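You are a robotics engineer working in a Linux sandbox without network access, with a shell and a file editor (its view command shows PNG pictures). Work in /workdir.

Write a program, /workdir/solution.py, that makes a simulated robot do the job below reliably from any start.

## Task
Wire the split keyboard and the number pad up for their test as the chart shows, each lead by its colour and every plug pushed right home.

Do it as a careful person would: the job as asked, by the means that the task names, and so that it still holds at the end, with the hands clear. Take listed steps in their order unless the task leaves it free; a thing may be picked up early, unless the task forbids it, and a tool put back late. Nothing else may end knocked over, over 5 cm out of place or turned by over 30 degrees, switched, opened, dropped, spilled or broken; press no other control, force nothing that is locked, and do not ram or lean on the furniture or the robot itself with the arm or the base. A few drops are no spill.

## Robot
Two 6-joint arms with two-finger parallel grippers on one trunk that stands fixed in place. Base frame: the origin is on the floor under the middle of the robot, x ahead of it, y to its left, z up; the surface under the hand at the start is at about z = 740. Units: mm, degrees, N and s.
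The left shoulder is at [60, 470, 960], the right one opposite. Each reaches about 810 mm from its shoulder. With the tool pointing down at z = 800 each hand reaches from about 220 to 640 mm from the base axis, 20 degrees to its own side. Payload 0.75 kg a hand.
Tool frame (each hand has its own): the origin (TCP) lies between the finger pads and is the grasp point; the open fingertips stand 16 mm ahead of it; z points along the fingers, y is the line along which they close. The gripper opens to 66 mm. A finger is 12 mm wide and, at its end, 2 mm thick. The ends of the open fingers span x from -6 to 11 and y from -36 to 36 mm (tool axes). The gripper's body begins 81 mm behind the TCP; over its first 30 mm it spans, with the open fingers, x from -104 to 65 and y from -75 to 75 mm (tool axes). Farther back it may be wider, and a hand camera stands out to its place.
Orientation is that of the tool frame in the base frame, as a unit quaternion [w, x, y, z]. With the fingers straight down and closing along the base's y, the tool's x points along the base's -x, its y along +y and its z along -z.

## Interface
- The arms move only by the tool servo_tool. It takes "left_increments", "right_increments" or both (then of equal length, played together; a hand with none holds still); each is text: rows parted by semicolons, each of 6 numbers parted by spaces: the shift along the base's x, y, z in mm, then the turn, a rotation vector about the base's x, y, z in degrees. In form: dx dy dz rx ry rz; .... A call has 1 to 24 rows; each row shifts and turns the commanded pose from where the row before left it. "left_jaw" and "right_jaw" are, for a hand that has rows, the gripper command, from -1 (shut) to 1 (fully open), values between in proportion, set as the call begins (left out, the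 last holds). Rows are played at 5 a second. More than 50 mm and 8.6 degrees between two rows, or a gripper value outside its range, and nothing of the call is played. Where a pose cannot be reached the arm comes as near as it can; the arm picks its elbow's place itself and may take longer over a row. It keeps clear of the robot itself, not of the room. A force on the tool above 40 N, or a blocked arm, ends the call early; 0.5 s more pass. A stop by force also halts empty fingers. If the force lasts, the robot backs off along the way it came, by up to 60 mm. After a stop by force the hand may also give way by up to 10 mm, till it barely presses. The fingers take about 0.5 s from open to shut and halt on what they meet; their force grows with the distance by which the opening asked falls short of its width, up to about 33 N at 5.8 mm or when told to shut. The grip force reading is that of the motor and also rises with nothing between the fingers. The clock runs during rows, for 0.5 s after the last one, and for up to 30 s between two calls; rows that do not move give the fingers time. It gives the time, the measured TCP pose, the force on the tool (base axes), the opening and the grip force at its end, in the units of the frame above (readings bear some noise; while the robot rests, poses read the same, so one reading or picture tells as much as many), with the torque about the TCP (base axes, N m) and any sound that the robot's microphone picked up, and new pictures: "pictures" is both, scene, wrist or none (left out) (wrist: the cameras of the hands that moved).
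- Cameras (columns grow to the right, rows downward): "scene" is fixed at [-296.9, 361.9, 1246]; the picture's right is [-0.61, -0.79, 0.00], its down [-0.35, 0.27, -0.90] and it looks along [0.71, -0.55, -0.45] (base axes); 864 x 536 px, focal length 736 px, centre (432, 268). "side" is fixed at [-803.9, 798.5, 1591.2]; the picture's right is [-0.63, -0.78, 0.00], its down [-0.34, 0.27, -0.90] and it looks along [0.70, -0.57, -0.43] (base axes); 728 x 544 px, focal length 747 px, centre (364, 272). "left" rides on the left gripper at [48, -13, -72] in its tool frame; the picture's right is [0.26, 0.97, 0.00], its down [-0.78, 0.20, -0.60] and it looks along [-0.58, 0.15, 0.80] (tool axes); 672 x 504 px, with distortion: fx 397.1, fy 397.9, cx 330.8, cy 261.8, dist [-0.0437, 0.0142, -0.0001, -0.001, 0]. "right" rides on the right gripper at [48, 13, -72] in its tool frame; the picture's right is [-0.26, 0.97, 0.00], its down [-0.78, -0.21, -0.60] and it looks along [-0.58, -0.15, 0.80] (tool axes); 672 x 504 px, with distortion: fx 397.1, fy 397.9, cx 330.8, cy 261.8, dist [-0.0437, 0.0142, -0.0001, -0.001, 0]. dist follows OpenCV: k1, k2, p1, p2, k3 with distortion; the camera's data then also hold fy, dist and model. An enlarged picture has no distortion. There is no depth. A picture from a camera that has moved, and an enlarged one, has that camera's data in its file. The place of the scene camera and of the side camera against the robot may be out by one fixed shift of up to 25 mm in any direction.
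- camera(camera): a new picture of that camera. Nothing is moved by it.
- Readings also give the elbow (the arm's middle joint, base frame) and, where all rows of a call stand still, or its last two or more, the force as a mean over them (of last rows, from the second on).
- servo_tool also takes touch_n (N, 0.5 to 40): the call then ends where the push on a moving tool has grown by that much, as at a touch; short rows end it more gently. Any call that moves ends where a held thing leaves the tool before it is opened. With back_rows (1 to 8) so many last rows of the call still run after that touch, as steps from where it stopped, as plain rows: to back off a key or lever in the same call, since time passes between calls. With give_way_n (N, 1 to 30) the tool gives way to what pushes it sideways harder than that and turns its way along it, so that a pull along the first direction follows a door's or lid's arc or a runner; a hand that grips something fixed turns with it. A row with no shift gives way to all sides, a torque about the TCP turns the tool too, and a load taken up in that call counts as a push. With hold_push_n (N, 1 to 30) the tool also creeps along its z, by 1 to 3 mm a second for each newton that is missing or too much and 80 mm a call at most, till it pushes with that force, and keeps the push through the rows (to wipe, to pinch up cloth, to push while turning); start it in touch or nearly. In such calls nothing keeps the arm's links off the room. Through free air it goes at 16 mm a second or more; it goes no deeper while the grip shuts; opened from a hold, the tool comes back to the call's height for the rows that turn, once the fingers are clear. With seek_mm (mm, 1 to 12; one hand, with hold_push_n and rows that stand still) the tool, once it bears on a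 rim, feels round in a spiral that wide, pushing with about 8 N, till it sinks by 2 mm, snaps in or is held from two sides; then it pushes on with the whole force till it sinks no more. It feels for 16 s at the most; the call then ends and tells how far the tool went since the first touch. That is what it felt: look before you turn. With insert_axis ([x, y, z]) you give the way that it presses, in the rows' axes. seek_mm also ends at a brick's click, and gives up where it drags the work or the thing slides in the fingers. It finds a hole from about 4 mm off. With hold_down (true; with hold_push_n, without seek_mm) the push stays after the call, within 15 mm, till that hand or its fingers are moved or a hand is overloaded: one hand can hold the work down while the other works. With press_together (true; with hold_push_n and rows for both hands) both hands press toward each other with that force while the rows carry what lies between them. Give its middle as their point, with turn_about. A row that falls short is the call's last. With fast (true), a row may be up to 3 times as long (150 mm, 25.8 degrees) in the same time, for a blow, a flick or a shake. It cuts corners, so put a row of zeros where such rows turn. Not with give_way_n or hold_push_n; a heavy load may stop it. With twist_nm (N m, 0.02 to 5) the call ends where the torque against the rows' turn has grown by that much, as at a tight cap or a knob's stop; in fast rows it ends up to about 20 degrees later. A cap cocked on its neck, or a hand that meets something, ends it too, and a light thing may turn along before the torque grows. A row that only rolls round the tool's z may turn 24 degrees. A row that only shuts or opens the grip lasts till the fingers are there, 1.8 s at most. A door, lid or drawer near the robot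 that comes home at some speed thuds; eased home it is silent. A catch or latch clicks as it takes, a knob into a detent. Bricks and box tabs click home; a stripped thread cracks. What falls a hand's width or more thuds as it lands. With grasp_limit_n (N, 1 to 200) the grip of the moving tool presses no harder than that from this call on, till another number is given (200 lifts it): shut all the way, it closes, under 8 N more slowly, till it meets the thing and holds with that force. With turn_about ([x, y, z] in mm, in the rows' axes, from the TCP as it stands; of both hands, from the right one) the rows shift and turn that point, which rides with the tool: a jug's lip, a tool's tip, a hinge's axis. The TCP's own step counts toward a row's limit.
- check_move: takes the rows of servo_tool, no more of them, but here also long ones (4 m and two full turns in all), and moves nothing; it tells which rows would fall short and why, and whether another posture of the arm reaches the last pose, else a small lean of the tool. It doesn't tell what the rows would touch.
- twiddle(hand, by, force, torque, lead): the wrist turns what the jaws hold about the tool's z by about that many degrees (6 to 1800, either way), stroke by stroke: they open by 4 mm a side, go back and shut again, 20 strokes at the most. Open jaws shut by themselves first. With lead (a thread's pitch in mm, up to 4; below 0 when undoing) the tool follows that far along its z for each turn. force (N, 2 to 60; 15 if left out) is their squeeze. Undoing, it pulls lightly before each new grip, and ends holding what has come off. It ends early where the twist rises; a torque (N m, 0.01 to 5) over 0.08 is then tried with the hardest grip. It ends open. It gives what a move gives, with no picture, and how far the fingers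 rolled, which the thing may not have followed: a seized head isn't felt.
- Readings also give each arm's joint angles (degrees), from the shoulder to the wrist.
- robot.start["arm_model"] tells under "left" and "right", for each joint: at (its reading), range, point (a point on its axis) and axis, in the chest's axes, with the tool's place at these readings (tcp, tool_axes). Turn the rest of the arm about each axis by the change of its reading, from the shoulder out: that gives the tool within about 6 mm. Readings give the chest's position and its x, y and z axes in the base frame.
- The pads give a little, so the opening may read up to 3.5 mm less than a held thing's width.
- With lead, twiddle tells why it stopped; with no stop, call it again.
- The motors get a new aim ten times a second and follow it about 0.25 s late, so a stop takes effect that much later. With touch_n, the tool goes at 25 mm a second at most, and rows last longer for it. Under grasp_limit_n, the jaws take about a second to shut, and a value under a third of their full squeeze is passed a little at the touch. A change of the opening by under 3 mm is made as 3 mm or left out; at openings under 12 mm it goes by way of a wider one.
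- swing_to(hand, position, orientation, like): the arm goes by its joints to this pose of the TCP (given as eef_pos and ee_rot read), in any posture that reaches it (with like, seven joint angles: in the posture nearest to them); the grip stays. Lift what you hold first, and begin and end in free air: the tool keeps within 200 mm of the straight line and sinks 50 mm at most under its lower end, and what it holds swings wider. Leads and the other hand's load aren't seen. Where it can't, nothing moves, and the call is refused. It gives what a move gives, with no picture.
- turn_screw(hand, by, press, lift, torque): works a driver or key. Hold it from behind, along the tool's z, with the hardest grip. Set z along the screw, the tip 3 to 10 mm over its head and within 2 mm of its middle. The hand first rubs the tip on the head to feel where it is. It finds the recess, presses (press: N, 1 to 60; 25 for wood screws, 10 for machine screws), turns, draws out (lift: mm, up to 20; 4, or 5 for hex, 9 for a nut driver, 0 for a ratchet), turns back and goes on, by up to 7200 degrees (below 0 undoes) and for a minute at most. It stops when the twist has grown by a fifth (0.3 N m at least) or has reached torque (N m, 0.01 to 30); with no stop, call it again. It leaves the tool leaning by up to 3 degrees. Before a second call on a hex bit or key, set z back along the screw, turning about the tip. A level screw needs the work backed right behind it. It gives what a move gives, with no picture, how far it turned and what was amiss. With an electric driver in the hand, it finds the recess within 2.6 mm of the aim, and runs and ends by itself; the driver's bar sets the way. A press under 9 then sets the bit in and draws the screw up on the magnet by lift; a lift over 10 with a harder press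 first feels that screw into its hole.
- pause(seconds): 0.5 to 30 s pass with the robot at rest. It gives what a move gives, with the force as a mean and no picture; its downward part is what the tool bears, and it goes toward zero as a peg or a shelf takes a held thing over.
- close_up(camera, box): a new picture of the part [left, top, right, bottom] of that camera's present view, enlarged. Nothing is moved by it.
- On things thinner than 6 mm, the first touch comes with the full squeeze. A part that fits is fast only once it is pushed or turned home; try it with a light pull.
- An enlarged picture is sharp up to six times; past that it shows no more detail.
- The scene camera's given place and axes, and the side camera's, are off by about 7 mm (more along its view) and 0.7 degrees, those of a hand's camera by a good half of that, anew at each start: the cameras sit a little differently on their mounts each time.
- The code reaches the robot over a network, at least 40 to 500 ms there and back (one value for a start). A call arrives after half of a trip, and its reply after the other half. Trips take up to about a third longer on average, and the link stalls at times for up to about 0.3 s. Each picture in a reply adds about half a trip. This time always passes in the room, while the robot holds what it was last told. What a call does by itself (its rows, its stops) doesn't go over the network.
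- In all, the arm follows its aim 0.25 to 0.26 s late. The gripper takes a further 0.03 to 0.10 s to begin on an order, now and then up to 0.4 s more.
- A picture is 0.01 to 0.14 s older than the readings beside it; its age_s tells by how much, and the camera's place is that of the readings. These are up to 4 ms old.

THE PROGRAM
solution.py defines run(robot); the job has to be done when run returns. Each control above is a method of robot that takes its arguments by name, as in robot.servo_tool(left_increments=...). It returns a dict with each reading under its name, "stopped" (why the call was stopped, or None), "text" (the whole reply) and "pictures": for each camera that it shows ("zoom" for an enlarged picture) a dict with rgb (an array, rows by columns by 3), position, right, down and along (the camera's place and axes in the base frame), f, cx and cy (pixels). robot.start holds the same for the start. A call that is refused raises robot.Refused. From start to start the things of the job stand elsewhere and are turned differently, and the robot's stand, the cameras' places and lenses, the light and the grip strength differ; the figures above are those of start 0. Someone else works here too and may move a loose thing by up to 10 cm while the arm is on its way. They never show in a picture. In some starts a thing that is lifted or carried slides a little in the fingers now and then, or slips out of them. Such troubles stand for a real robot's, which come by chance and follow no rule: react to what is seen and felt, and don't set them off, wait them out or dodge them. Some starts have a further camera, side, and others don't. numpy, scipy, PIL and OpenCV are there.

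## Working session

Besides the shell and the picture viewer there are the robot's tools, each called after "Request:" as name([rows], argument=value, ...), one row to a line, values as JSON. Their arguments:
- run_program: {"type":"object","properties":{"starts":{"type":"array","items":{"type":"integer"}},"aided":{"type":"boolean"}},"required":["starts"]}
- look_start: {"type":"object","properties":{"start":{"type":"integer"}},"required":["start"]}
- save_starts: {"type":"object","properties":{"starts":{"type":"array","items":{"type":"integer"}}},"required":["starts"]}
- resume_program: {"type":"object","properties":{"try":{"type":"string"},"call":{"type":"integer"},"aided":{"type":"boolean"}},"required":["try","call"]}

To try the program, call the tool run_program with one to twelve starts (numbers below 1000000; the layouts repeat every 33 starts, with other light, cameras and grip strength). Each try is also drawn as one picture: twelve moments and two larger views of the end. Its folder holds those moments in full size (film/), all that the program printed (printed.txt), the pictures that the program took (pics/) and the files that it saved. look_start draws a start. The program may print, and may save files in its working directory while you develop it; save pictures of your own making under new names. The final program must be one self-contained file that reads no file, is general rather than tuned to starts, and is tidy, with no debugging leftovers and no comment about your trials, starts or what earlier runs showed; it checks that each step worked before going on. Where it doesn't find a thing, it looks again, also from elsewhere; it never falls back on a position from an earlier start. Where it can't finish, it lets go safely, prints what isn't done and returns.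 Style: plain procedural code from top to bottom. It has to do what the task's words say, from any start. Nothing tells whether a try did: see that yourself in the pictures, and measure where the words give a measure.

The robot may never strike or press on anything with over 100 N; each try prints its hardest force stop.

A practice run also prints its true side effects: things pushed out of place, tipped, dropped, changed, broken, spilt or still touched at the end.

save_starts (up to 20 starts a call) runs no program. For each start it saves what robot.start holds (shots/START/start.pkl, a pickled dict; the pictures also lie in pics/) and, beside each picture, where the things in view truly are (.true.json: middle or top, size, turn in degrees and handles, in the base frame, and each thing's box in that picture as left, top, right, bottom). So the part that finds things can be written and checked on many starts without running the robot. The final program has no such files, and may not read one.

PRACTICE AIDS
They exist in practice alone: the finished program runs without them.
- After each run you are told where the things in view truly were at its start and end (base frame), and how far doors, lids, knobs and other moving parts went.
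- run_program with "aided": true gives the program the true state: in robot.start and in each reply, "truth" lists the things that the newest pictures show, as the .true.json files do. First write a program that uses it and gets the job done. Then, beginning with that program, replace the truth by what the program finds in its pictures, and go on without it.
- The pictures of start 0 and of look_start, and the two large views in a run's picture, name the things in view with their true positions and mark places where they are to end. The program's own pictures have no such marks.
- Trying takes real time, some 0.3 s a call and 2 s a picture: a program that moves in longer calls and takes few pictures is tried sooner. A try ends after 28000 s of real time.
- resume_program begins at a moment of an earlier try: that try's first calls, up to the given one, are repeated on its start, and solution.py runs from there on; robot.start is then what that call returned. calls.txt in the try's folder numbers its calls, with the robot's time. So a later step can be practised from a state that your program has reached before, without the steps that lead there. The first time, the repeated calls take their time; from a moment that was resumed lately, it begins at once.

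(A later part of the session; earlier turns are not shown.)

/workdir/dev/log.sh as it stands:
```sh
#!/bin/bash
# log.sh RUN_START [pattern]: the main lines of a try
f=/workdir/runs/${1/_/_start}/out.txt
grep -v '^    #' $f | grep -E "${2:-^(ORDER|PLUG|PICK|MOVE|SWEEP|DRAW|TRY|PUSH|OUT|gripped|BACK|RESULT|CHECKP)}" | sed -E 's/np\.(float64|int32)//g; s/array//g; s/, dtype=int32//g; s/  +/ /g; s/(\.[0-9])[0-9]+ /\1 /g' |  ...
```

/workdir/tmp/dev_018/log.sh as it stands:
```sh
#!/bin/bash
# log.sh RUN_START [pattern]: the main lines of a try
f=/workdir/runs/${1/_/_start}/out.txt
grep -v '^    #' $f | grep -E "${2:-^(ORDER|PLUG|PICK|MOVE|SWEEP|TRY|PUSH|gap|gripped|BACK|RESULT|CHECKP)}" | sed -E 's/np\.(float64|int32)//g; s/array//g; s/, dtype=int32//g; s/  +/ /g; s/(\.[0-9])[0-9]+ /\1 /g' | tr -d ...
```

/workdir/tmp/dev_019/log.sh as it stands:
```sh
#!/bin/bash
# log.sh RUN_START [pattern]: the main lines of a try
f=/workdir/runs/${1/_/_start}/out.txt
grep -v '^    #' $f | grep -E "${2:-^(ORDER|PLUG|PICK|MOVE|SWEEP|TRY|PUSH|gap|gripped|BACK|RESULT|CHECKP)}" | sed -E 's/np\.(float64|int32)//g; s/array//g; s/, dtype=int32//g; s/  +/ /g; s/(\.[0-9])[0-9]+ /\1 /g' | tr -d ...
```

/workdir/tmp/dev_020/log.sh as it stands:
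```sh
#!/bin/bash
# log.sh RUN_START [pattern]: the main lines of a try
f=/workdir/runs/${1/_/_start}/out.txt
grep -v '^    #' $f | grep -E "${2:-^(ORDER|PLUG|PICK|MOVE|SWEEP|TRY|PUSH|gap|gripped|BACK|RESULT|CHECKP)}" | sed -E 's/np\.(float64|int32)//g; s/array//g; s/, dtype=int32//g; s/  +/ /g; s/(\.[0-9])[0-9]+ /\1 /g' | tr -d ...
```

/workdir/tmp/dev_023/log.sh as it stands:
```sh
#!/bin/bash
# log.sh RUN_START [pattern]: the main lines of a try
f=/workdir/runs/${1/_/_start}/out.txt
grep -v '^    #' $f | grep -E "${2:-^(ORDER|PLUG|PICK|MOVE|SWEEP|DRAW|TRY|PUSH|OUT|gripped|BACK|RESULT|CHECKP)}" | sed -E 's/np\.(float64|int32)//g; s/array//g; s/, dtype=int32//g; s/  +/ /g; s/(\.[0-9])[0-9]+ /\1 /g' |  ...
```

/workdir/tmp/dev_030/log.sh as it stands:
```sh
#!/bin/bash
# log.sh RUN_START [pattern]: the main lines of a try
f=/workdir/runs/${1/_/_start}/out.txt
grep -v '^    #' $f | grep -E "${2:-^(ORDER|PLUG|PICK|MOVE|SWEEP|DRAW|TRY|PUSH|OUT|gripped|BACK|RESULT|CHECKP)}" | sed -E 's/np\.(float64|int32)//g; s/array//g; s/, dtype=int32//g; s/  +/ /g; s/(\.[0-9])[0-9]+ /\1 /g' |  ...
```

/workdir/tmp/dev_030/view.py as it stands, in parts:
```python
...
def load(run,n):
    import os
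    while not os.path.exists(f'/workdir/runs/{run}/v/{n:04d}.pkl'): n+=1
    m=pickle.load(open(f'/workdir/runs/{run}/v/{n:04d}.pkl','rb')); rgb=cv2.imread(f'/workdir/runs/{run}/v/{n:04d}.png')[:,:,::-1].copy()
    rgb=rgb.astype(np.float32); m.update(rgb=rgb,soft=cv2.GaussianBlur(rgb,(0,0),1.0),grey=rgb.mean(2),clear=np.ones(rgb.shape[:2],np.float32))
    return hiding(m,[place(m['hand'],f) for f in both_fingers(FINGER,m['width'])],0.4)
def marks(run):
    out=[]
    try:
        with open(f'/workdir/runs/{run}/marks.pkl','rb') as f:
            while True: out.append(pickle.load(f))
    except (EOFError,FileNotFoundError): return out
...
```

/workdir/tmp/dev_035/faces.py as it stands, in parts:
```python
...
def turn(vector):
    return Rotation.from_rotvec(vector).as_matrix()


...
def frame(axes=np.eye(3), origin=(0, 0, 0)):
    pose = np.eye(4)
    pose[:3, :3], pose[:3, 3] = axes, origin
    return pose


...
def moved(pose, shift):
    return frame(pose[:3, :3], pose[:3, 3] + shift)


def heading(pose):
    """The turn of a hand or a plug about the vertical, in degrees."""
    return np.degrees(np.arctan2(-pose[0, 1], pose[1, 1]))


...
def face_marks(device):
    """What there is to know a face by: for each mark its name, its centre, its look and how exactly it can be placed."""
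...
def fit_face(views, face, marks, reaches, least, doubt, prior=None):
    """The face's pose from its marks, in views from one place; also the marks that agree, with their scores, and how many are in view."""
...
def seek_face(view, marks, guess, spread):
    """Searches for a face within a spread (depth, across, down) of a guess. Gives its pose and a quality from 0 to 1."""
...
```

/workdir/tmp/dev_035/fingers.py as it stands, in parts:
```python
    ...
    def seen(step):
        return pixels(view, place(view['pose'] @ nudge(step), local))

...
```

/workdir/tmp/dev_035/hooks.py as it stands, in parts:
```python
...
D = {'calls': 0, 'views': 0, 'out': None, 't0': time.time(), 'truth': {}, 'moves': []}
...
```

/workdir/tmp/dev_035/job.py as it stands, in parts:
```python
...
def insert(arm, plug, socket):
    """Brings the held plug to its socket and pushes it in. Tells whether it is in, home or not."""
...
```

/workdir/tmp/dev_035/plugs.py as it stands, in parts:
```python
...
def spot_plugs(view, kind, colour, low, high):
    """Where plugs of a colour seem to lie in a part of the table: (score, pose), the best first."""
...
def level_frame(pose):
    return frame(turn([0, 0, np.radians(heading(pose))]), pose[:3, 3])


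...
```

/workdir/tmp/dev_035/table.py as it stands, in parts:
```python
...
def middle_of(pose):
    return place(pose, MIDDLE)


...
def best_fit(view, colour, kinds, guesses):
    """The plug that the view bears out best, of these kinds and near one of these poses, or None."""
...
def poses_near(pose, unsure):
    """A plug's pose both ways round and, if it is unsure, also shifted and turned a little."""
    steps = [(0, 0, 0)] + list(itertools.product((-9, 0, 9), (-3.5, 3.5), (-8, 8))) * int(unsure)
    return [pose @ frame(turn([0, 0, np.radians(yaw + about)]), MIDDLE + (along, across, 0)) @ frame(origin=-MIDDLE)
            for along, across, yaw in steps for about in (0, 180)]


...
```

View /workdir/tmp/m.png

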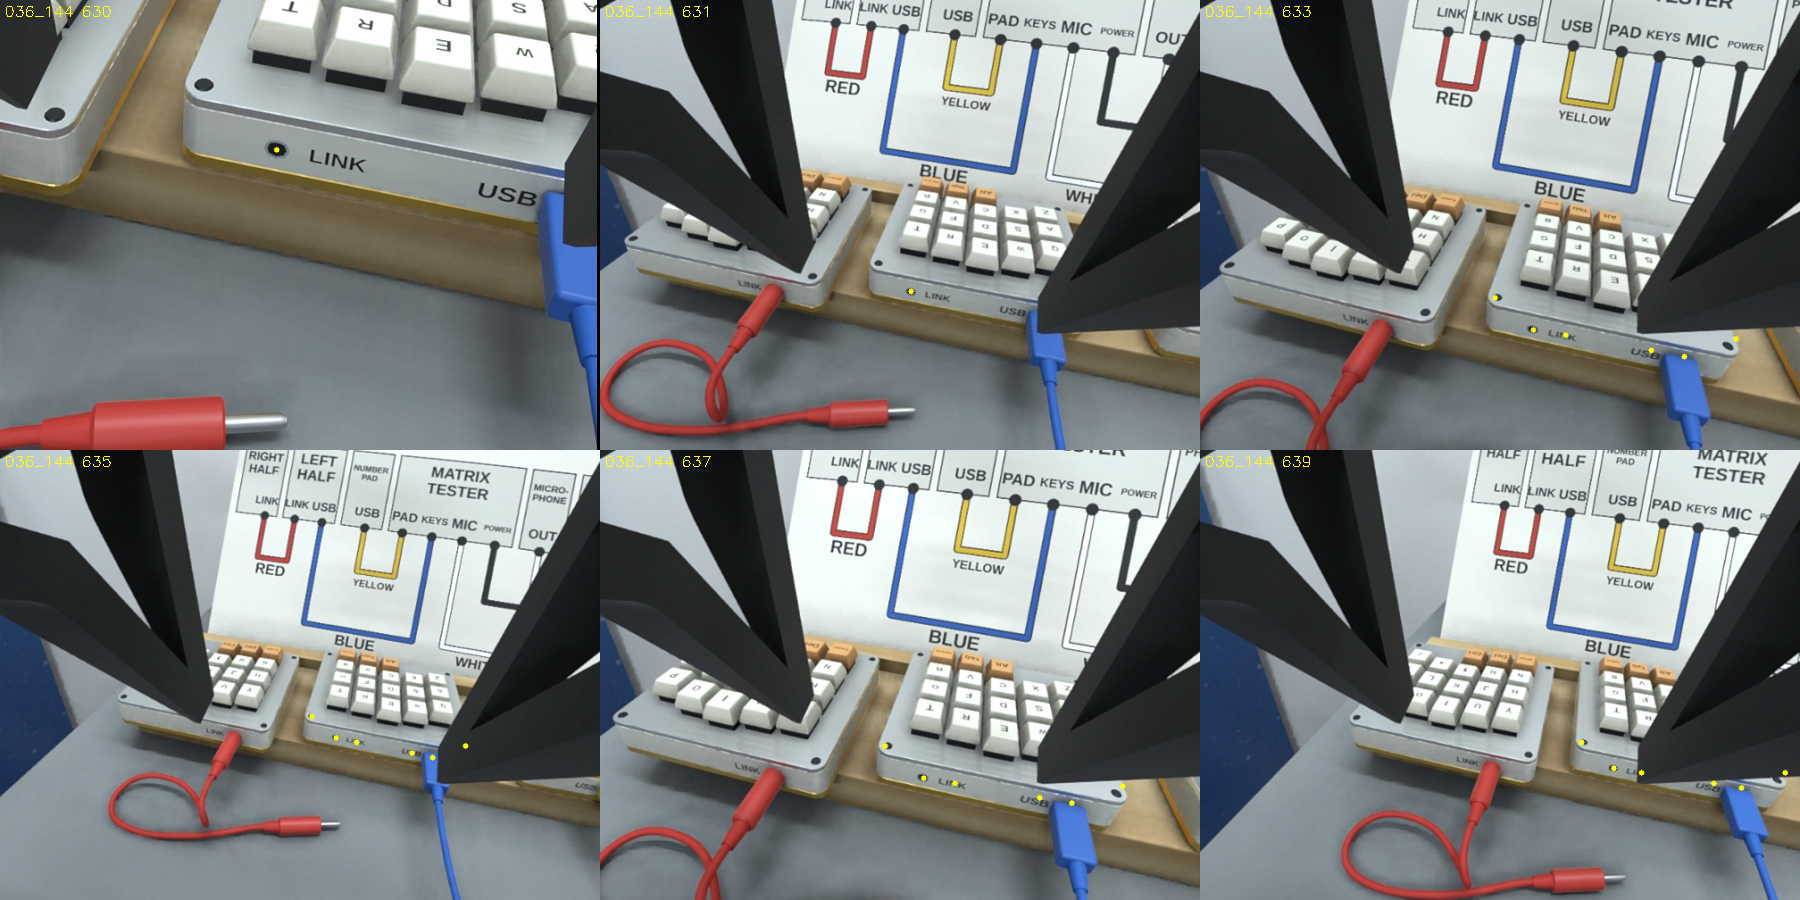

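```bash
cd /workdir; cat dev/view.py | head -45; sed -n 60,160p dev/devices.py
```

```text
"""view.py RUN n1,n2,.. [cols] [w] : pictures with overlays"""
import sys,pickle; sys.path.insert(0,'/workdir/dev'); sys.path.insert(0,'/workdir')
from job import *
from montage import montage
def load(run,n):
    import os
    while not os.path.exists(f'/workdir/runs/{run}/v/{n:04d}.pkl'): n+=1
    m=pickle.load(open(f'/workdir/runs/{run}/v/{n:04d}.pkl','rb')); rgb=cv2.imread(f'/workdir/runs/{run}/v/{n:04d}.png')[:,:,::-1].copy()
    rgb=rgb.astype(np.float32); m.update(rgb=rgb,soft=cv2.GaussianBlur(rgb,(0,0),1.0),grey=rgb.mean(2),clear=np.ones(rgb.shape[:2],np.float32))
    return hiding(m,[place(m['hand'],f) for f in both_fingers(FINGER,m['width'])],0.4)
def marks(run):
    out=[]
    try:
        with open(f'/workdir/runs/{run}/marks.pkl','rb') as f:
            while True: out.append(pickle.load(f))
    except (EOFError,FileNotFoundError): return out
def line(im,pts,c,closed=True): cv2.polylines(im,[np.int32(np.reshape(pts,(-1,2))*16)],closed,c,1,cv2.LINE_AA,4)
def overlay(v,ms,gain=1.4):
    im=np.clip(v['rgb'][:,:,::-1]*gain,0,255).astype(np.uint8).copy()
    for n,tag,d in ms:
        if n!=v['n']: continue
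        if tag=='plug':
            for part in plug_parts(d['kind']): line(im,cv2.convexHull(pixels(v,place(d['pose'],part)).astype(np.float32)),(0,255,0))
            if d.get('hidden'):
                for f in both_fingers(FINGER,v['width']): line(im,cv2.convexHull(pixels(v,place(v['hand'],f)).astype(np.float32)),(255,128,0))
        if tag=='face':
            cs=d.get('centres',[])
            for c in d.get('shown',[]): cv2.circle(im,tuple(np.int32(pixels(v,place(d['pose'],c)))),6,(0,0,255),1)
            for c in cs: cv2.circle(im,tuple(np.int32(pixels(v,place(d['pose'],c)))),3,(0,255,255),-1)
        if tag=='points':
            for c in d['points']: cv2.circle(im,tuple(np.int32(pixels(v,c))),3,(255,0,255),-1)
    return im[::-1,::-1]
if __name__=='__main__':
    ims=[];lab=[];rest=[]
    for a in sys.argv[1:]:
        if ':' not in a: rest.append(a); continue
        run,ns=a.split(':'); run=run.replace('_','_start'); ms=marks(run)
        for n in ns.split(','):
            v=load(run,int(n.rstrip('p'))); ims.append(overlay(v,[] if n.endswith('p') else ms)); lab.append(a.split(':')[0]+' '+str(v['n']))
    cols=int(rest[0]) if rest else 3; w=int(rest[1]) if len(rest)>1 else 500
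    cv2.imwrite('/workdir/tmp/m.png',montage(ims,cols,(w,w*3//4),lab))
        return min(bend, 70) + min(room, 3) - 0.4 * tilt - 0.2 * abs(lean) + 8 * (side == 'left')

    return max(itertools.product(PARK, (20, 25, 30), leans), key=merit)


def find_row(job):
    """Finds the tester, and from it roughly where the other devices stand. Tells whether it was found."""
    arm = take_arm(job, 'right')
    for x, y in itertools.product((280, 350, 220), (-260, -330, -190)):
        fly(arm, hand_pose((x, y, 920), 0, 10), OPEN)
        face, quality = seek_face(look(arm), face_marks('tester'), frame(origin=(x + 200, y, SOCKET_HEIGHT)), (110, 70, 40))
        say('tester', six(face), quality)  # DEV
        job['places'] = {'tester': arm['pose'][:3, 3] - place(inverse(face), arm['pose'][:3, 3])}
        if quality > 0.5 and find_face(job, arm, 'tester', 0, 20):
            job['places'] = {device: job['places']['tester'] + shift for device, shift in ROW.items()}
            arm['wall'] = job['places']['tester'][1] + BENCH[0][1]
            return True
    return False


def find_face(job, arm, device, across, tilt):
    """Looks at a device from before a point of its face. Gives the view from there and the face's pose, or None."""
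    marks = face_marks(device)
    for back, spread in (((0, 0, 0), (35, 35, 25)), ((-70, 0, 40), (90, 110, 40)), ((-40, 50, 20), (80, 80, 30))):
        for _ in range(3):
            guess = frame(origin=job['places'][device])
            fly(arm, viewpoint(place(guess, on_face(across, 0)) + back, tilt), OPEN)
            view = look_square(arm, guess[0, 3] + 100)
            face, quality = seek_face(view, marks, guess, spread)
            say('survey', device, six(face), quality)  # DEV
            jot(view, 'face', pose=face, centres=[m['centre'] for m in marks])  # DEV
            if quality < 0.55:
                break
            job['places'][device] = face[:3, 3]
            if not any(back) and norm(face[:3, 3] - guess[:3, 3]) < 22:
                return view, face
            back, spread = (0, 0, 0), (20, 20, 20)
    return None


def push_to_rail(job, device):
    """Slides a keyboard back against the rail of its tray, which is to take the push on its plugs."""
    side, tilt, _ = serving(job, job['places'][device])
    arm, tilt = take_arm(job, side), max(tilt, 25)
    if find_face(job, arm, device, 0, tilt) is None:
        return
    hand, force = hand_pose((0, 0, 0), 0, tilt), 7
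    hand = moved(hand, job['places'][device] + (0, 0, 3) - place(hand, TOE))
    go(arm, moved(hand, (-25, 0, 10)), moved(hand, (-12, 0, 0)), opening=44)
    go(arm, hand, stride=6, free=False)
    slid = arm['pose'][0, 3] - hand[0, 3]
    for _ in range(20):
        lift = (force > 15) * force / 4  # its front feet may hang over the edge of the tray
        stopped = go(arm, moved(hand, (slid + 2, 0, 0)), stride=6, push=(force, 0, lift), free=False)['stopped']
        last, slid = slid, arm['pose'][0, 3] - hand[0, 3]
        say('rail', force, arm['pose'][:3, 3] - hand[:3, 3])  # DEV
        force = force + 4 if slid < last + 2 else min(force, 11)
        if stopped or force > (23 if job['places'][device][0] + slid < job['places']['tester'][0] - 8 else 15):
            break
    say('pushed', device, slid, arm['pose'][:3, 3] - hand[:3, 3])  # DEV
    job['places'][device] = job['places'][device] + (slid, 0, 0)
    go(arm, moved(hand, (slid - 12, 0, 0)), moved(hand, (slid - 50, 0, 70)))


def mouth_of(socket):
    return socket['face'] @ frame(origin=on_face(socket['across'], 0))


def shows_mouth(socket, found):
    return any(norm(mark['centre'] - on_face(socket['across'], 0)) < 1 for mark, _ in found)


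def survey(job, socket):
    """Looks at a socket with the empty hand that is to serve it, and notes its pose and the look of the face around it."""
    device, marks = socket['device'], face_marks(socket['device'])
    leans = (0,) if 'usb' in socket['kind'] else (0, -6, 6, -12, 12, -18, 18)
    side, tilt, lean = serving(job, job['places'][device] + on_face(socket['across'], 0), leans)
    arm = take_arm(job, side)
    seen = find_face(job, arm, device, socket['across'], tilt)
    if seen is None:
        return False
    view, face = seen
    views = [look(arm, place(face, on_face(socket['across'], 0)), 2.3), view]
    face = fit_face(views, face, marks, (2, 1.5, 1), 0.55, np.r_[10, 10, 10, np.radians([0.7, 0.5, 3])], frame(origin=face[:3, 3]))[0]
    socket.update(side=side, tilt=tilt, lean=lean, face=face, patches=face_patches(views, face, marks))
    say('socket', device, socket['label'], side, tilt, lean, six(socket['face']), len(socket['patches']), ' '.join('%s%.1f' % (m[0][0], norm(m[2])) for m in D['misses']), true(device))  # DEV
    for v in views: jot(v, 'face', pose=face, centres=[m['centre'] for m in marks])  # DEV
    return True


def face_again(arm, socket):
    """Looks at a surveyed socket and fits its face anew. Gives the enlarged view and whether the mouth is seen empty, or None."""
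    fly(arm, viewpoint(mouth_of(socket)[:3, 3], socket['tilt']), OPEN)
    views, expected = [look(arm, mouth_of(socket)[:3, 3], 2.3), look(arm)], level_frame(socket['face'])
    start = vote(views[1], expected, socket['patches'], (15, 15), 3)[0]
    face, found, shown = fit_face(views, start, socket['patches'], (4, 1.5, 1), 0.7, np.r_[8, 5, 5, np.radians([0.7, 0.5, 2])], expected)
    say('again', socket['device'], socket['label'], six(face, socket['face']), len(found), shown, true(socket['device']))  # DEV
    for v in views: jot(v, 'face', pose=face, centres=[m['centre'] for m, _ in found])  # DEV
    if len(found) < max(3, 0.3 * shown):
        return None
    socket['face'] = face
```

```bash
cd /workdir; cat > /tmp/f1.py <<'E'
import sys; sys.path.insert(0,'/workdir/dev')
from view import *
run='036_start144'
ms=marks(run)
ns=[n for n,tag,d in ms if tag=='face' and len(d['centres'])==6 and n>575]
print(ns)
M=face_marks('left half')
M2=[m for m in M if not (m['name']=='mouth' and m['centre'][1]<0)]
for n in sorted(set(ns)):
    v=load(run,n)
    if v['focal'][0]>500: continue
    out=[]
    for mk in (M,M2):
        f,q=seek_face(v,mk,frame(origin=(466,98,779)),(35,35,25))
        fit_face([v],f,mk,(1,),0.3,np.r_[0.01,0.01,0.01,np.radians([0.01]*3)])
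        out.append('%s %.2f %s'%(six(f).round(1),q,' '.join('%s%.2f'%(m[0][0],m[3]) for m in D['misses'])))
    print(n,*out,sep='\n   ')
E
python /tmp/f1.py
```

```text
[580, 582, 584, 586, 633, 635, 637, 639, 667, 669, 671, 673, 681, 683, 685, 687]
580
   [478.6  97.4 782.    0.9  -0.2  -9.7] 0.41 m0.63 s0.95
   [467.6  96.8 779.8  -0.4  -0.    2.6] 0.70 w0.64 w0.85 s0.97
582
   [466.3  98.7 778.7  -1.7   0.7   1.4] 0.73 w0.85 w0.80 m0.97 s0.92 s0.97
   [466.6  98.8 778.2  -1.2   0.4   1.7] 0.90 w0.85 w0.80 m0.96 s0.92 s0.97
584
   [470.   96.4 780.   -0.6   1.1   5. ] 0.29 w0.87 m0.98 m0.72 s0.77
   [467.9  96.4 780.3  -1.4   0.9   1.5] 0.88 w0.92 w0.84 m0.98 s0.76 s0.91
586
   [466.9  95.8 786.   -0.5   0.2   6.4] 0.33 w0.84 m0.98 m0.65 s0.92
   [470.9  96.6 779.4  -0.6  -0.1   2.2] 0.89 w0.91 w0.74 m0.97 s0.95
633
   [466.4  94.6 787.9  -0.7   0.1   5. ] 0.28 w0.84 m0.98 m0.67 s0.88 s0.35
   [471.1  94.7 780.2  -0.8   0.1   2.1] 0.87 w0.93 w0.76 m0.98 s0.91 s0.77
635
   [469.5  94.5 778.4  -0.5  -0.1   2.3] 0.89 w0.90 w0.74 m0.97 s0.96
   [469.5  94.5 778.4  -0.5  -0.1   2.3] 0.89 w0.90 w0.74 m0.97 s0.96
637
   [465.9  91.9 787.1  -0.6   0.2   5.1] 0.33 w0.83 m0.98 m0.65 s0.87
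   [469.8  92.  780.1  -1.1   0.2   1.7] 0.87 w0.94 w0.78 m0.98 s0.88 s0.79
639
   [461.2  94.  791.7  -0.7  -0.2   5.5] 0.48 m0.98 m0.70 s0.88
   [469.6  91.  780.5  -0.6  -0.2   1.8] 0.76 w0.71 m0.98 s0.95
667
   [472.1  92.2 779.4  -0.5   1.    3.6] 0.29 w0.88 m0.98 m0.72 s0.80
   [470.   92.2 779.7  -1.3   0.7  -0. ] 0.89 w0.92 w0.85 m0.98 s0.78 s0.91
669
   [472.4  93.  778.7  -0.6   0.7   0.7] 0.57 w0.87 w0.78 m0.97 s0.91 s0.98
   [470.8  92.6 780.   -0.9   0.1  -0.2] 0.90 w0.87 w0.77 m0.97 s0.90 s0.98
671
   [475.5  95.3 780.7  -0.4   1.    2.9] 0.29 w0.90 m0.98 m0.77 s0.80
   [472.6  94.7 782.   -0.8   0.6  -0.5] 0.88 w0.93 w0.85 m0.98 s0.77 s0.90
673
   [470.7  93.7 786.4  -0.4   0.3   4. ] 0.33 w0.85 m0.98 m0.68 s0.92
   [473.6  94.6 781.   -0.4  -0.   -0.1] 0.91 w0.92 w0.78 m0.97 s0.94
681
   [470.7  95.3 787.   -0.4   0.3   2.9] 0.33 w0.84 m0.98 m0.68 s0.90
   [473.9  95.7 780.9  -0.4  -0.1  -0.3] 0.87 w0.94 w0.78 m0.98 s0.88 s0.79
683
   [474.   94.2 781.   -0.3  -0.1  -0.2] 0.89 w0.89 w0.74 m0.97 s0.96
   [474.   94.2 781.   -0.3  -0.1  -0.2] 0.89 w0.89 w0.74 m0.97 s0.96
685
   [470.3  95.6 787.6  -0.5   0.2   2.5] 0.28 w0.85 m0.98 m0.68 s0.89
   [474.1  95.9 780.8  -0.4   0.1  -0.2] 0.87 w0.94 w0.78 m0.98 s0.87 s0.78
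687
   [473.3  95.3 781.1  -0.    0.    0.5] 0.48 w0.72 m0.98 s0.94 s0.79
   [473.7  95.1 780.3  -0.1  -0.1  -0.2] 0.86 w0.72 m0.98 s0.94 s0.80
```

```bash
cd /workdir; for s in 136 141; do echo == $s; grep -B12 -A3 "passed its limit" runs/036_start$s/out.txt | cut -c1-130; done; echo; dev/log.sh 036_149 '^(CHECKP|PLUG|PICK|MOVE|SWEEP|gripped|TRY|overview|RESULT|BACK|DRAW)' 120 | awk '/CHECKPOINT/{c++} c<=10' | grep -v "^overview" | tail -42
```

```text
== 136
    #670 l 3 at [484.22  55.43 794.  ] aim [ 5.71 -6.52 -0.52] F [-8. 10.  2.] w 9.40  t917/1064
feel 0 [ 0.31 -0.32  0.55] [-8.4  9.8  2.3]
    #671 l 2 at [485.74  56.72 794.35] aim [13.69 -1.33  2.45] F [-10.   8.   3.] w 9.40  t918/1066
feel 1 [1.87 1.14 1.03] [-9.9  7.9  2.7]
    #672 l 4 at [491.6   56.94 794.5 ] aim [18.68  2.03  2.44] F [-15.  11.   5.] w 9.40  t919/1068
push 5 (0, 0, 0) [7.68 1.48 1.02] False [-14.8  10.9   4.8] 
    #673 l 3 at [493.53  56.42 793.62] aim [21.98  2.65  3.59] F [-19.  14.   6.] w 9.40  t920/1070
push 5 (0, 0, 0) [ 9.56  1.17 -0.02] False [-18.8  13.8   6.3] 
    #674 l 7 at [499.15  60.71 794.1 ] aim [31.11 14.17 16.54] F [-5. -6. -2.] w 9.40  t922/1073
push 12 (0, 0, 0) [15.21  5.66  0.62] False [-5.4 -6.4 -2.3] 
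    #675 l 6 at [502.71  61.17 794.04] aim [47.37 23.68 13.76] F [-33.  18.   8.] w 9.40  heard: snap t924/1076
push 19 (0, 0, 0) [18.72  6.    0.47] True [-32.7  17.5   7.6] 
    #676 l 2 at [502.99  59.78 793.62] aim [-2.49 -4.28 -1.12] F [ 4. -4.  1.] w 9.40  stopped in row 2 (left hand): the force on 
push 19 (0, 0, 0) [18.94  4.81 -0.17] True [ 3.7 -3.8  0.8] STOPPED
TRY small jack left half left 30 home True [18.94  4.81 -0.17]
    #677 l 2 at [502.93  59.88 794.12] aim [ 3.48 -9.09  5.5 ] F [-11.  11.  -1.] w 9.40  t927/1080
== 141
    #616 l 3 at [521.79 201.24 793.32] aim [ 6.46 -9.99 -1.05] F [-10.   6.   2.] w 9.70  t858/977
feel 0 [-0.27 -1.03  1.1 ] [-10.1   5.6   2.2]
    #617 l 2 at [524.14 202.93 793.52] aim [10.28 -5.59 -0.09] F [-7.  1.  1.] w 9.70  t859/978
feel 1 [2.13 0.6  1.43] [-6.7  1.2  1.2]
    #618 l 4 at [529.   202.77 793.66] aim [14.97 -5.42  2.75] F [-17.   7.   2.] w 9.70  t861/980
push 5 (0, 0, 0) [6.88 0.55 1.29] False [-16.9   6.7   1.5] 
    #619 l 3 at [530.4  202.19 793.24] aim [18.99 -5.25  3.6 ] F [-20.   9.   7.] w 9.70  t862/981
push 5 (0, 0, 0) [8.17 0.06 0.59] False [-20.5   9.    6.9] 
    #620 l 5 at [532.29 202.59 793.08] aim [23.47  5.42 18.36] F [ 2. -9. -4.] w 9.70  t864/983
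push 12 (0, 0, 0) [10.27  0.22  0.97] False [ 1.9 -8.8 -4.1] 
    #621 l 5 at [551.51 217.86 798.56] aim [18.99 -0.37  9.86] F [-11.   1.  -3.] w 9.70  heard: snap t866/985
push 19 (0, 0, 0) [29.79 16.27  7.25] True [-10.8   1.1  -3.2] 
    #622 l 5 at [555.25 215.21 793.7 ] aim [ -2.65 -10.31  -0.4 ] F [ 6. -4.  3.] w 9.70  stopped in row 5 (left hand): the force 
push 19 (0, 0, 0) [32.95 14.02  0.96] True [ 5.9 -3.8  2.9] STOPPED
TRY small jack right half left 20 home True [32.95 14.02  0.96]
    #623 l 2 at [555.12 215.21 794.07] aim [  4.07 -13.25   4.52] F [-15.   8.  -1.] w 9.70  t869/989

TRY large jack microphone right 20 home True [31.1 0.8 1.3 ]
RESULT white microphone True
CHECKPOINT 373 yellow tester
PLUG yellow wide usb [ 289.9 -124.7 741.69] -88.1 roll 0.9 tester room 174.1 T[297.0, -128.0, 745.0]/-178.0/90
PICK right {17.0, 20.0, 0.0, 0.0, 16.0, 29.0, 0.0, 0.0}
gripped 15.0 True [-11.4 -0.5 18.0 -0.5 21.3 -0.2 ]
TRY wide usb tester right 20 home True [9.1 0.1 0.32]
RESULT yellow tester True
CHECKPOINT 414 yellow number pad
PLUG yellow narrow usb [284.3 91.8 742.26] 104.0 roll -6.5 number pad room 175.7 T[293.0, 96.0, 744.0]/14.0/90
PICK right {17.0, 20.0, 0.0, 0.0, 15.0, 28.0, 0.0, 0.0}
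gripped 13.9 True [-11.7 1.2 19.3 0.9 19.3 0.26]
TRY narrow usb number pad right 20 home True [6.7 0.1 0.96]
RESULT yellow number pad True
CHECKPOINT 470 blue tester
MOVE to [280. 310.9 742.5 0. 0. 90. ] 0
PICK left {17.0, 20.0, 15.0, 0.0, 15.0, 28.0, 0.0, 0.0}
gripped 14.5 True [ -8.3 -0.7 21.4 -14.7 18.7 2.25]
PLUG blue wide usb [ 262.4 -178.3 741.01] -94.6 roll -0.2 tester room 201.6 T[269.0, -181.0, 745.0]/175.0/90
PICK right {17.0, 20.0, 0.0, 0.0, 16.0, 29.0, 0.0, 0.0}
gripped 15.0 True [-9.6 0.4 19.4 -0.3 20.9 0.03]
TRY wide usb tester right 20 home True [ 9.6 -0.3 0.58]
RESULT blue tester True
CHECKPOINT 532 blue left half
PLUG blue narrow usb [280.3 201.8 741.86] 95.6 roll -4.0 left half room 183.6 T[287.0, 205.0, 744.0]/6.0/90
PICK left {17.0, 30.0, 0.0, 0.0, 15.0, 28.0, 0.0, 0.0}
gripped 13.9 True [-12.2 0.4 23.0 0.4 28.3 -0.64]
TRY narrow usb left half left 30 home True [ 6.7 0.8 -0.72]
RESULT blue left half True
CHECKPOINT 576 red right half
PLUG red small jack [344.4 289.0 743.01] 101.0 roll -1.3 right half room 119.6 T[349.0, 297.0, 745.0]/11.0/90 [410.0, -5
PICK left {17.0, 20.0, 0.0, 0.0, 10.9, 23.9, 0.0, 0.0}
gripped 9.7 True [-13.6 0.3 17.2 1.0 20.2 -0.88]
DRAW [343.3 281.2 824.79] [344.2 400.3 826.86] 408.97
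TRY small jack right half left 20 home True [14.6 0.8 -0.03]
RESULT red right half True
CHECKPOINT 617 red left half
PLUG red small jack [394.7 118.4 742.11] -60.7 roll 1.1 left half room 65.3 T[459.0, 179.0, 780.0]/-90.0/89 [403.0, 124.
PICK left {17.0, 20.0, 0.0, 0.0, 10.9, 23.9, 0.0, 0.0}
gripped 9.5 True [-11.7 -0.5 18.1 0.7 19.9 -0.11]
TRY small jack left half left 20 home True [14.5 0.1 0.57]
RESULT red left half True
```

```bash
cd /workdir; dev/log.sh 036_149 '^(CHECKP|PLUG|PICK|MOVE|SWEEP|gripped|TRY|overview|RESULT|BACK|DRAW|down on|   fit|ORDER)' 170 | awk '/CHECKPOINT/{c++} c<=2 || c==11|| c==12' | tail -95
```

```text
down on yellow [ 288. -131. 744.95] 55 [(0.93, ([1, 7]))]
 fit yellow wide usb [ 290.0 -125.0 741.53] -88.2 roll -0.2 0.8 [0.79, 0.68, 0.6, 0.59]
 fit yellow wide usb [ 290.0 -125.0 741.49] -88.3 roll -0.2 0.8 [0.87, 0.79, 0.79, 0.69]
down on white [ 386. -153. 747.41] 55 [(0.95, ([1, 1]))]
 fit white large jack [ 386.8 -151.6 747.85] 92.4 roll 0.9 0.6 [0.59, 0.53, 0.45]
overview -10 -60 [[(-0.02, (422), (-547)), (0.25, (480), (-467)), (0.27, (478), (-425)), (0.32, (204), (13)), (0.33, (192), (63)), (0.34, (424), (-573)), (0.35, (464), (-
overview 0 -60 [[(-0.02, (422), (-547)), (0.23, (478), (-465)), (0.25, (480), (-467)), (0.27, (478), (-425)), (0.32, (204), (13)), (0.33, (192), (63)), (0.34, (424), (-57
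overview -24 -60 [[(-0.02, (422), (-547)), (0.23, (478), (-465)), (0.25, (480), (-467)), (0.27, (478), (-465)), (0.27, (478), (-425)), (0.32, (204), (13)), (0.33, (192), 
overview -10 -240 [[(-0.02, (422), (-547)), (0.23, (478), (-465)), (0.25, (480), (-467)), (0.27, (478), (-465)), (0.27, (478), (-425)), (0.32, (204), (13)), (0.33, (192),
overview -10 120 [[(-0.02, (422), (-547)), (0.01, (422), (-545)), (0.23, (478), (-465)), (0.24, (478), (-425)), (0.25, (480), (-467)), (0.27, (478), (-465)), (0.27, (478)
down on black [ 452. -227. 745.93] 55 [(0.56, ([1, 5])), (0.32, ([11, 19]))]
 fit black power [ 452.4 -221.4 746.93] 73.0 roll 5.9 0.8 [0.82, 0.81, 0.73, 0.64]
down on blue [ 264. -335. 744.95] 55 [(0.93, ([ 0, -1]))]
 fit blue wide usb [ 264.3 -335.1 742.58] -86.5 roll 2.1 0.7 [0.7, 0.66, 0.6, 0.59]
 fit blue wide usb [ 264.3 -335.1 742.57] -86.5 roll 2.1 0.7 [0.74, 0.7, 0.7, 0.66]
down on white [ 356. -461. 747.41] 55 [(0.92, ([-1, 1]))]
 fit white large jack [ 355.3 -460.6 748. ] -114.5 roll -2.2 0.6 [0.56, 0.52, 0.43]
down on black [ 424. -573. 745.93] 55 [(0.59, ([3, 4])), (0.34, ([ 1, 30]))]
 fit black power [ 426.1 -569.5 747.2 ] -85.2 roll 13.0 0.8 [0.8, 0.78, 0.78, 0.77]
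ORDER [(black, tester, None), (black, supply, None), (white, tester, -80), (white, microphone, None), (yellow, tester, None), (yellow, number pad, None), (blue, tester, N
CHECKPOINT 130 black tester
down on black [ 452.4 -221.4 746.93] 130 [(0.46, ([ 0, -1])), (0.35, ([ 9, 12])), (0.32, ([ -6, -27]))]
 fit black power [ 452.2 -221.4 747.56] 73.3 roll 5.4 0.8 [0.68, 0.26, 0.24, 0.22]
PLUG black power [ 452.2 -221.4 747.56] 73.3 roll 5.4 tester room 11.8 T[459.0, -228.0, 746.0]/-16.0/90 [428.0, -576.0, 746.0]/-175.0/90
SWEEP right (90, 0, -30) -1 behind 34 room 17.5 length 35.25
 fit black power [ 451.0 -220.9 746.22] 72.7 roll 3.9 0.4 [0.37, 0.27, 0.18, 0.06]
 fit black power [ 441.7 -225.3 755.7 ] 73.8 roll 4.1 0.3 [0.14, 0.06, 0.05, 0.04]
 fit black power [ 449.6 -221.6 747.68] 72.9 roll 11.1 0.6 [0.4, 0.4, 0.14, 0.11]
down on black [ 414.4 -221.6 747.68] 130 [(0.73, ([-16, 18])), (0.35, ([-16, -9])), (0.34, ([-22, -99]))]
 fit black power [ 397.0 -203.1 760.78] 92.2 roll 0.3 0.4 [0.33, 0.12, 0.11]
 fit black power [ 401.4 -238.9 744.57] -83.9 roll 0.6 0.2 [0.23, 0.22, 0.17, 0.14]
down on black [ 392. -321. 745.93] 50 [(0.35, ([ 2, -24]))]
 fit black power [ 392.8 -343. 746.09] 103.0 roll 0.0 0.2 [0.11, 0.09, 0.08, 0.08]
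overview -10 -60 [[(0.72, (398), (-205)), (0.22, (478), (-467)), (0.38, (398), (-233)), (0.38, (484), (-367))]]
overview -10 120 [[(0.22, (478), (-467)), (0.38, (484), (-367)), (0.38, (398), (-233)), (0.75, (398), (-205)), (0.41, (396), (-223)), (0.36, (202), (-61)), (0.35, (204), 
overview 0 -60 [[(0.22, (478), (-467)), (0.35, (204), (-31)), (0.36, (202), (-61)), (0.38, (484), (-367)), (0.38, (398), (-233)), (0.41, (396), (-223)), (0.44, (480), (-3
overview 0 120 [[(0.22, (478), (-467)), (0.23, (482), (-463)), (0.35, (204), (-31)), (0.36, (202), (-61)), (0.38, (484), (-367)), (0.38, (398), (-233)), (0.38, (392), (-3
overview -24 -60 [[(0.22, (478), (-467)), (0.23, (482), (-463)), (0.31, (394), (-189)), (0.35, (204), (-31)), (0.36, (202), (-61)), (0.38, (484), (-367)), (0.38, (398), (
down on black [ 204. -203. 745.93] 55 []
overview -24 120 [[(0.22, (478), (-467)), (0.23, (482), (-463)), (0.31, (394), (-189)), (0.35, (204), (-31)), (0.36, (202), (-61)), (0.38, (484), (-367)), (0.38, (398), (
overview -10 -240 [[(0.22, (478), (-467)), (0.23, (482), (-463)), (0.31, (394), (-189)), (0.33, (172), (-51)), (0.35, (204), (-31)), (0.36, (202), (-61)), (0.38, (484), (
overview -10 300 [[(0.04, (400), (-535)), (0.06, (206), (-493)), (0.22, (478), (-467)), (0.23, (482), (-463)), (0.29, (478), (-425)), (0.31, (394), (-189)), (0.33, (172),
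down on black [ 180. -223. 745.93] 55 []
overview 0 -240 [[(0.04, (400), (-535)), (0.06, (206), (-493)), (0.22, (478), (-467)), (0.23, (482), (-463)), (0.29, (478), (-425)), (0.31, (394), (-189)), (0.33, (172), 
down on black [ 480. -365. 745.93] 55 [(0.4, ([-1, 43]))]
 fit black power [ 475.5 -324.5 753.69] -157.9 roll 0.4 0.2 [0.22, 0.21, 0.2, 0.18]
overview 0 300 [[(0.04, (400), (-535)), (0.05, (400), (-535)), (0.06, (206), (-493)), (0.22, (478), (-467)), (0.23, (482), (-463)), (0.29, (478), (-425)), (0.31, (478), (
down on black [ 404. -559. 745.93] 55 [(0.73, ([3, 2])), (0.35, ([-1, 18]))]
down on black [204. 27. 745.93] 55 []
overview -24 -240 [[(0.04, (400), (-535)), (0.05, (400), (-535)), (0.06, (206), (-493)), (0.22, (478), (-467)), (0.23, (482), (-463)), (0.29, (478), (-425)), (0.31, (478)
down on black [ 206. -327. 745.93] 55 []
down on black [ 182. -347. 745.93] 55 []
down on black [ 392. -347. 745.93] 55 [(0.35, ([1, 1])), (0.31, ([ 1, 23]))]
 fit black power [ 392.7 -343.2 746.21] 103.6 roll 0.5 0.1 [0.12, 0.12, 0.07, 0.06]
 fit black power [ 389.8 -335.7 754.22] -78.7 roll 0.4 0.1 [0.13, 0.12, 0.11, 0.1]
overview -24 300 [[(0.02, (402), (-541)), (0.04, (400), (-535)), (0.05, (400), (-535)), (0.06, (206), (-493)), (0.22, (478), (-467)), (0.23, (482), (-463)), (0.29, (478),
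down on black [202. 67. 745.93] 55 []
down on black [204. -85. 745.93] 55 []
RESULT black tester False
CHECKPOINT 208 black supply
down on black [ 426.1 -569.5 747.2 ] 130 [(0.81, ([-20, 12])), (0.46, ([55, 44]))]
 fit black power [ 405.8 -555.9 750.75] -85.6 roll -0.4 0.8 [0.75, 0.29, 0.21]
PLUG black power [ 405.8 -555.9 750.75] -85.6 roll -0.4 supply room 58.2 T[405.0, -208.0, 746.0]/-179.0/90 [408.0, -563.0, 746.0]/4.0/90
MOVE to [ 326.0 -517.0 750.7 0. 0. -85.61] 0
PICK right {17.0, 20.0, 8.0, 0.0, 11.9, 24.9, 0.0, 0.0}
 fit black power [ 406.3 -556.8 746.42] -86.4 roll -5.7 0.7 [0.77, 0.69, 0.67, 0.02]
gripped 10.5 True [-10.7 2.5 17.8 -13.2 17.6 3.59]
down on black [ 325. -503.1 750.75] 130 [(0.87, ([-1, 2])), (0.36, ([-5, 22]))]
 fit black power [ 323.8 -499.7 748.83] -82.6 roll -10.7 0.8 [0.76, 0.28, 0.15]
PLUG black power [ 323.8 -499.7 748.83] -82.6 roll -10.7 supply room 140.2 T[416.0, -183.0, 746.0]/-165.0/90 [327.0, -505.0, 746.0]/6.0/90
PICK right {17.0, 20.0, 0.0, 0.0, 11.9, 24.9, 0.0, 0.0}
 fit black power [ 324.3 -501.7 744.6 ] -83.7 roll -2.0 0.7 [0.73, 0.67, 0.66, 0.02]
gripped 10.7 True [-13.9 5.9 18.7 -1. 14.9 2.06]
TRY power supply right 20 home True [8.5 0.3 0.09]
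RESULT black supply True
CHECKPOINT 656 black tester
overview -10 -60 [[(0.84, (402), (-209)), (0.46, (466), (-271)), (0.26, (480), (-467)), (0.42, (380), (-279))]]
down on black [ 402. -209. 745.93] 55 [(0.65, ([1, 5])), (0.39, ([ -3, -34]))]
 fit black power [ 403.0 -203.4 746.53] 79.4 roll 5.0 0.6 [0.56, 0.23, 0.15]
PLUG black power [ 403.0 -203.4 746.53] 79.4 roll 5.0 tester room 61.1 T[409.0, -210.0, 746.0]/170.0/90 [455.0, -497.0, 780.0]/90.0/90
MOVE to [ 342.5 -209.3 746.5 0. 0. 79.44] 0
PICK right {39.0, 30.0, -15.0, 0.0, 5.5, 18.5, 0.0, 0.0}
 fit black power [ 402.2 -200.8 744.2 ] 81.1 roll -3.3 0.7 [0.64, 0.52, 0.44, 0.39]
gripped 4.8 True [-26.7 0.2 33.6 11.6 27.5 -4.52]
BACK OUT
down on black [ 340. -223.1 746.53] 130 [(0.6, ([2, 2])), (0.39, ([-20, -95])), (0.39, ([-14, -75])), (0.38, ([124, -9])), (0.33, ([106, 14])), (0.32, ([ -22, -119])), (0
 fit black power [ 343.5 -219.9 746.16] 77.0 roll 5.6 0.7 [0.74, 0.74, 0.68, 0.66]
PLUG black power [ 343.5 -219.9 746.16] 77.0 roll 5.6 tester room 120.5 T[350.0, -225.0, 746.0]/168.0/90 [455.0, -497.0, 780.0]/90.0/90
PICK right {17.0, 20.0, 0.0, 0.0, 11.9, 24.9, 0.0, 0.0}
 fit black power [ 342.4 -218.8 745.01] 77.8 roll -1.5 0.8 [0.8, 0.71, 0.71, 0.37]
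gripped 10.7 True [-12.0 -1.1 18.6 -2.0 16.8 0.61]
TRY power tester right 20 home True [ 9.4 -0.0 0.43]
RESULT black tester True
CHECKPOINT 723 black supply
RESULT black supply True
```

```bash
cd /workdir; awk '/^CHECKPOINT 130/,/^CHECKPOINT 208/' runs/036_start149/out.txt | grep -E "^    #|^down on|fit" | sed -n 14,26p | cut -c1-140; ls runs/036_start149/v | grep -E "^01[45].*png" | tr '\n' ' '
```

```text
    #144 r 4 at [ 444.45 -237.76  771.32] aim [ 3.85  2.38 -3.61] F [0. 0. 2.] w 0.00  t182/272
    #145 r 3 at [ 443.01 -238.63  765.21] aim [ 6.91  3.82 -1.05] F [-2. -2.  4.] w 0.00  t183/273
    #146 r 3 at [ 444.41 -236.82  762.38] aim [ 7.52  4.49 -0.99] F [-3. -1.  4.] w 0.00  t184/274
    #147 r 3 at [ 445.3  -238.66  758.01] aim [ 6.5   5.34 -1.15] F [-2. -3.  5.] w 0.00  t186/275
    #148 r 6 at [ 406.31 -241.61  759.57] aim [3.77 7.45 2.73] F [ 6.  5. -3.] w 0.00  t187/277
    #149 r 4 at [ 407.65 -239.39  847.38] aim [10.48  4.9  10.49] F [-0. -0. -6.] w 0.00  t189/280
    #150 r 22 at [ 407.53 -218.79  884.43] aim [ 7.42 -9.25 -4.88] F [1. 1. 3.] w 65.80  heard: thud t194/283
down on black [ 414.43 -221.6   747.68] 130 [(0.73, array([-16,  18], dtype=int32)), (0.35, array([-16,  -9], dtype=int32)), (0.34, array([-
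   fit black power [ 397.07 -203.16  760.78] 92.23 roll 0.31 0.42 [0.33, 0.12, 0.11]
   fit black power [ 401.42 -238.97  744.57] -83.97 roll 0.66 0.26 [0.23, 0.22, 0.17, 0.14]
    #154 r 4 at [ 390.42 -323.84  883.82] aim [  5.16 -10.82   1.45] F [ 8.  4. -1.] w 65.80  t197/289
down on black [ 392.   -321.    745.93] 50 [(0.35, array([  2, -24], dtype=int32))]
   fit black power [ 392.82 -343.    746.09] 103.00 roll 0.02 0.20 [0.11, 0.09, 0.08, 0.08]
0151.png 0152.png 0153.png 0155.png 0156.png 0158.png 
```

```bash
cd /workdir; python dev/view.py 036_149:151p,152p,152 3 600
```

```text
(no output)
```

View /workdir/tmp/m.png

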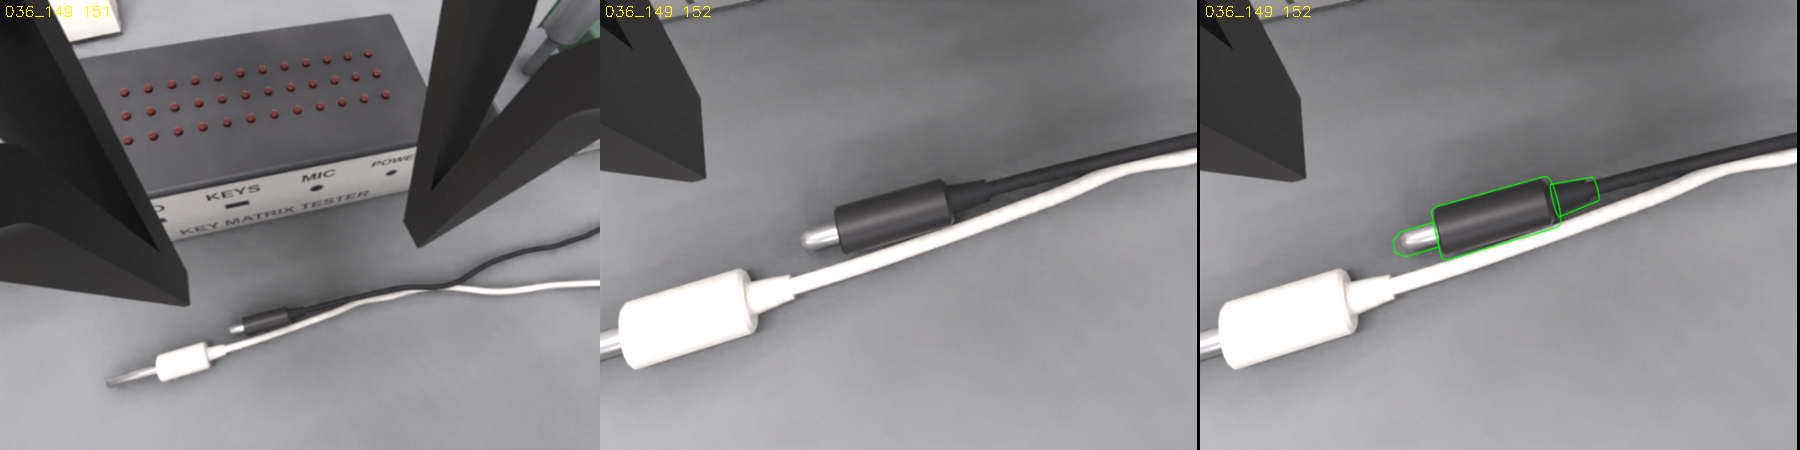

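```bash
cd /workdir; cat > /tmp/f2.py <<'E'
import sys; sys.path.insert(0,'/workdir/dev')
from view import *
import hooks; hooks.D['out']=sys.stdout
run='036_start149'
v=load(run,151); near=load(run,152)
sp=spot_plugs(v,'power','black',np.int32([300,-330]),np.int32([470,-100]))
g=sp[0][1]; print(sp[0][0],middle_of(g),heading(g))
for unsure in (0,1):
    t=time.time(); p=best_fit(near,'black',{'power'},poses_near(g,unsure)); print(unsure,p is not None,time.time()-t)
E
python /tmp/f2.py
```

```text
0.7116756896063208 [ 398.   -202.    745.93] 89.99999999999999
   fit black power [ 396.97 -203.39  761.82] 91.87 roll -0.30 0.41 [0.32, 0.12, 0.11]
0 False 0.07798933982849121
   fit black power [ 396.93 -202.19  761.92] 94.19 roll -0.62 0.46 [0.45, 0.42, 0.41, 0.32]
1 False 0.9927101135253906
```

```bash
cd /workdir; cat > /tmp/f3.py <<'E'
import sys,glob; sys.path.insert(0,'/workdir/dev')
from view import *
import hooks; hooks.D['out']=open('/dev/null','w')
import table
table.jot=lambda *a,**k:None
rng=np.random.default_rng(0)
rows=[]
for d in sorted(glob.glob('runs/036_*')+glob.glob('runs/032_*')):
    run=d.split('/')[1]; seen=set()
    for n,tag,m in marks(run):
        if tag!='plug' or m.get('hidden') or m['colour']!='black' or n in seen: continue
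        v=load(run,n)
        if abs(middle_of(m['pose'])[2]-780)<8: continue
        seen.add(n)
        T=[np.array(t['centre']) for t in (v.get('truth') or []) if 'black power plug' in t['name']]
        mid=middle_of(m['pose']); real=bool(T) and min(norm((t-mid)[:2]) for t in T)<20
        eye=v['pose'][:3,3]; g=moved(m['pose'],(mid-eye)*((746-mid[2])/(mid[2]-eye[2])))
        g=level_frame(g)@frame(turn([0,0,np.radians(rng.normal()*2)]),(rng.normal()*0.8,rng.normal()*0.8,0))
        res=[]
        for k in (None,75,60):
            w=v if k is None else {**v,'soft':np.minimum(v['soft'],np.percentile(v['grey'],k)*1.05)}
            qs=[]; table.say=lambda *a: qs.append((a[3][2],a[7]))
            best_fit(w,'black',{'power'},[g]); res+=list(qs[0]) if qs else [0,0]
        rows.append([real]+res); 
        if max(res[1::2])-min(res[1::2])>0.12: print(run,n,real,np.round(res,2))
rows=np.array(rows,float)
for real in (1,0):
    r=rows[rows[:,0]==real]; print(real,len(r),'mean q',r[:,2::2].mean(0),'pass',(r[:,2::2]>0.48).sum(0),'z',np.median(r[:,1::2],0), 'dz',np.std(r[:,3]-r[:,1]))
E
python /tmp/f3.py
```

```text
036_start149 152 True [762.9    0.4  758.39   0.56 757.58   0.59]
036_start149 156 False [745.48   0.07 739.62   0.17 745.55   0.05]
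1 233 mean q [0.76 0.76 0.76] pass [223 224 224] z [748.02 748.02 748.01] dz 1.0619741108172198
0 11 mean q [0.21 0.21 0.2 ] pass [0 0 0] z [746.54 748.84 749.57] dz 3.2621319230335177
```

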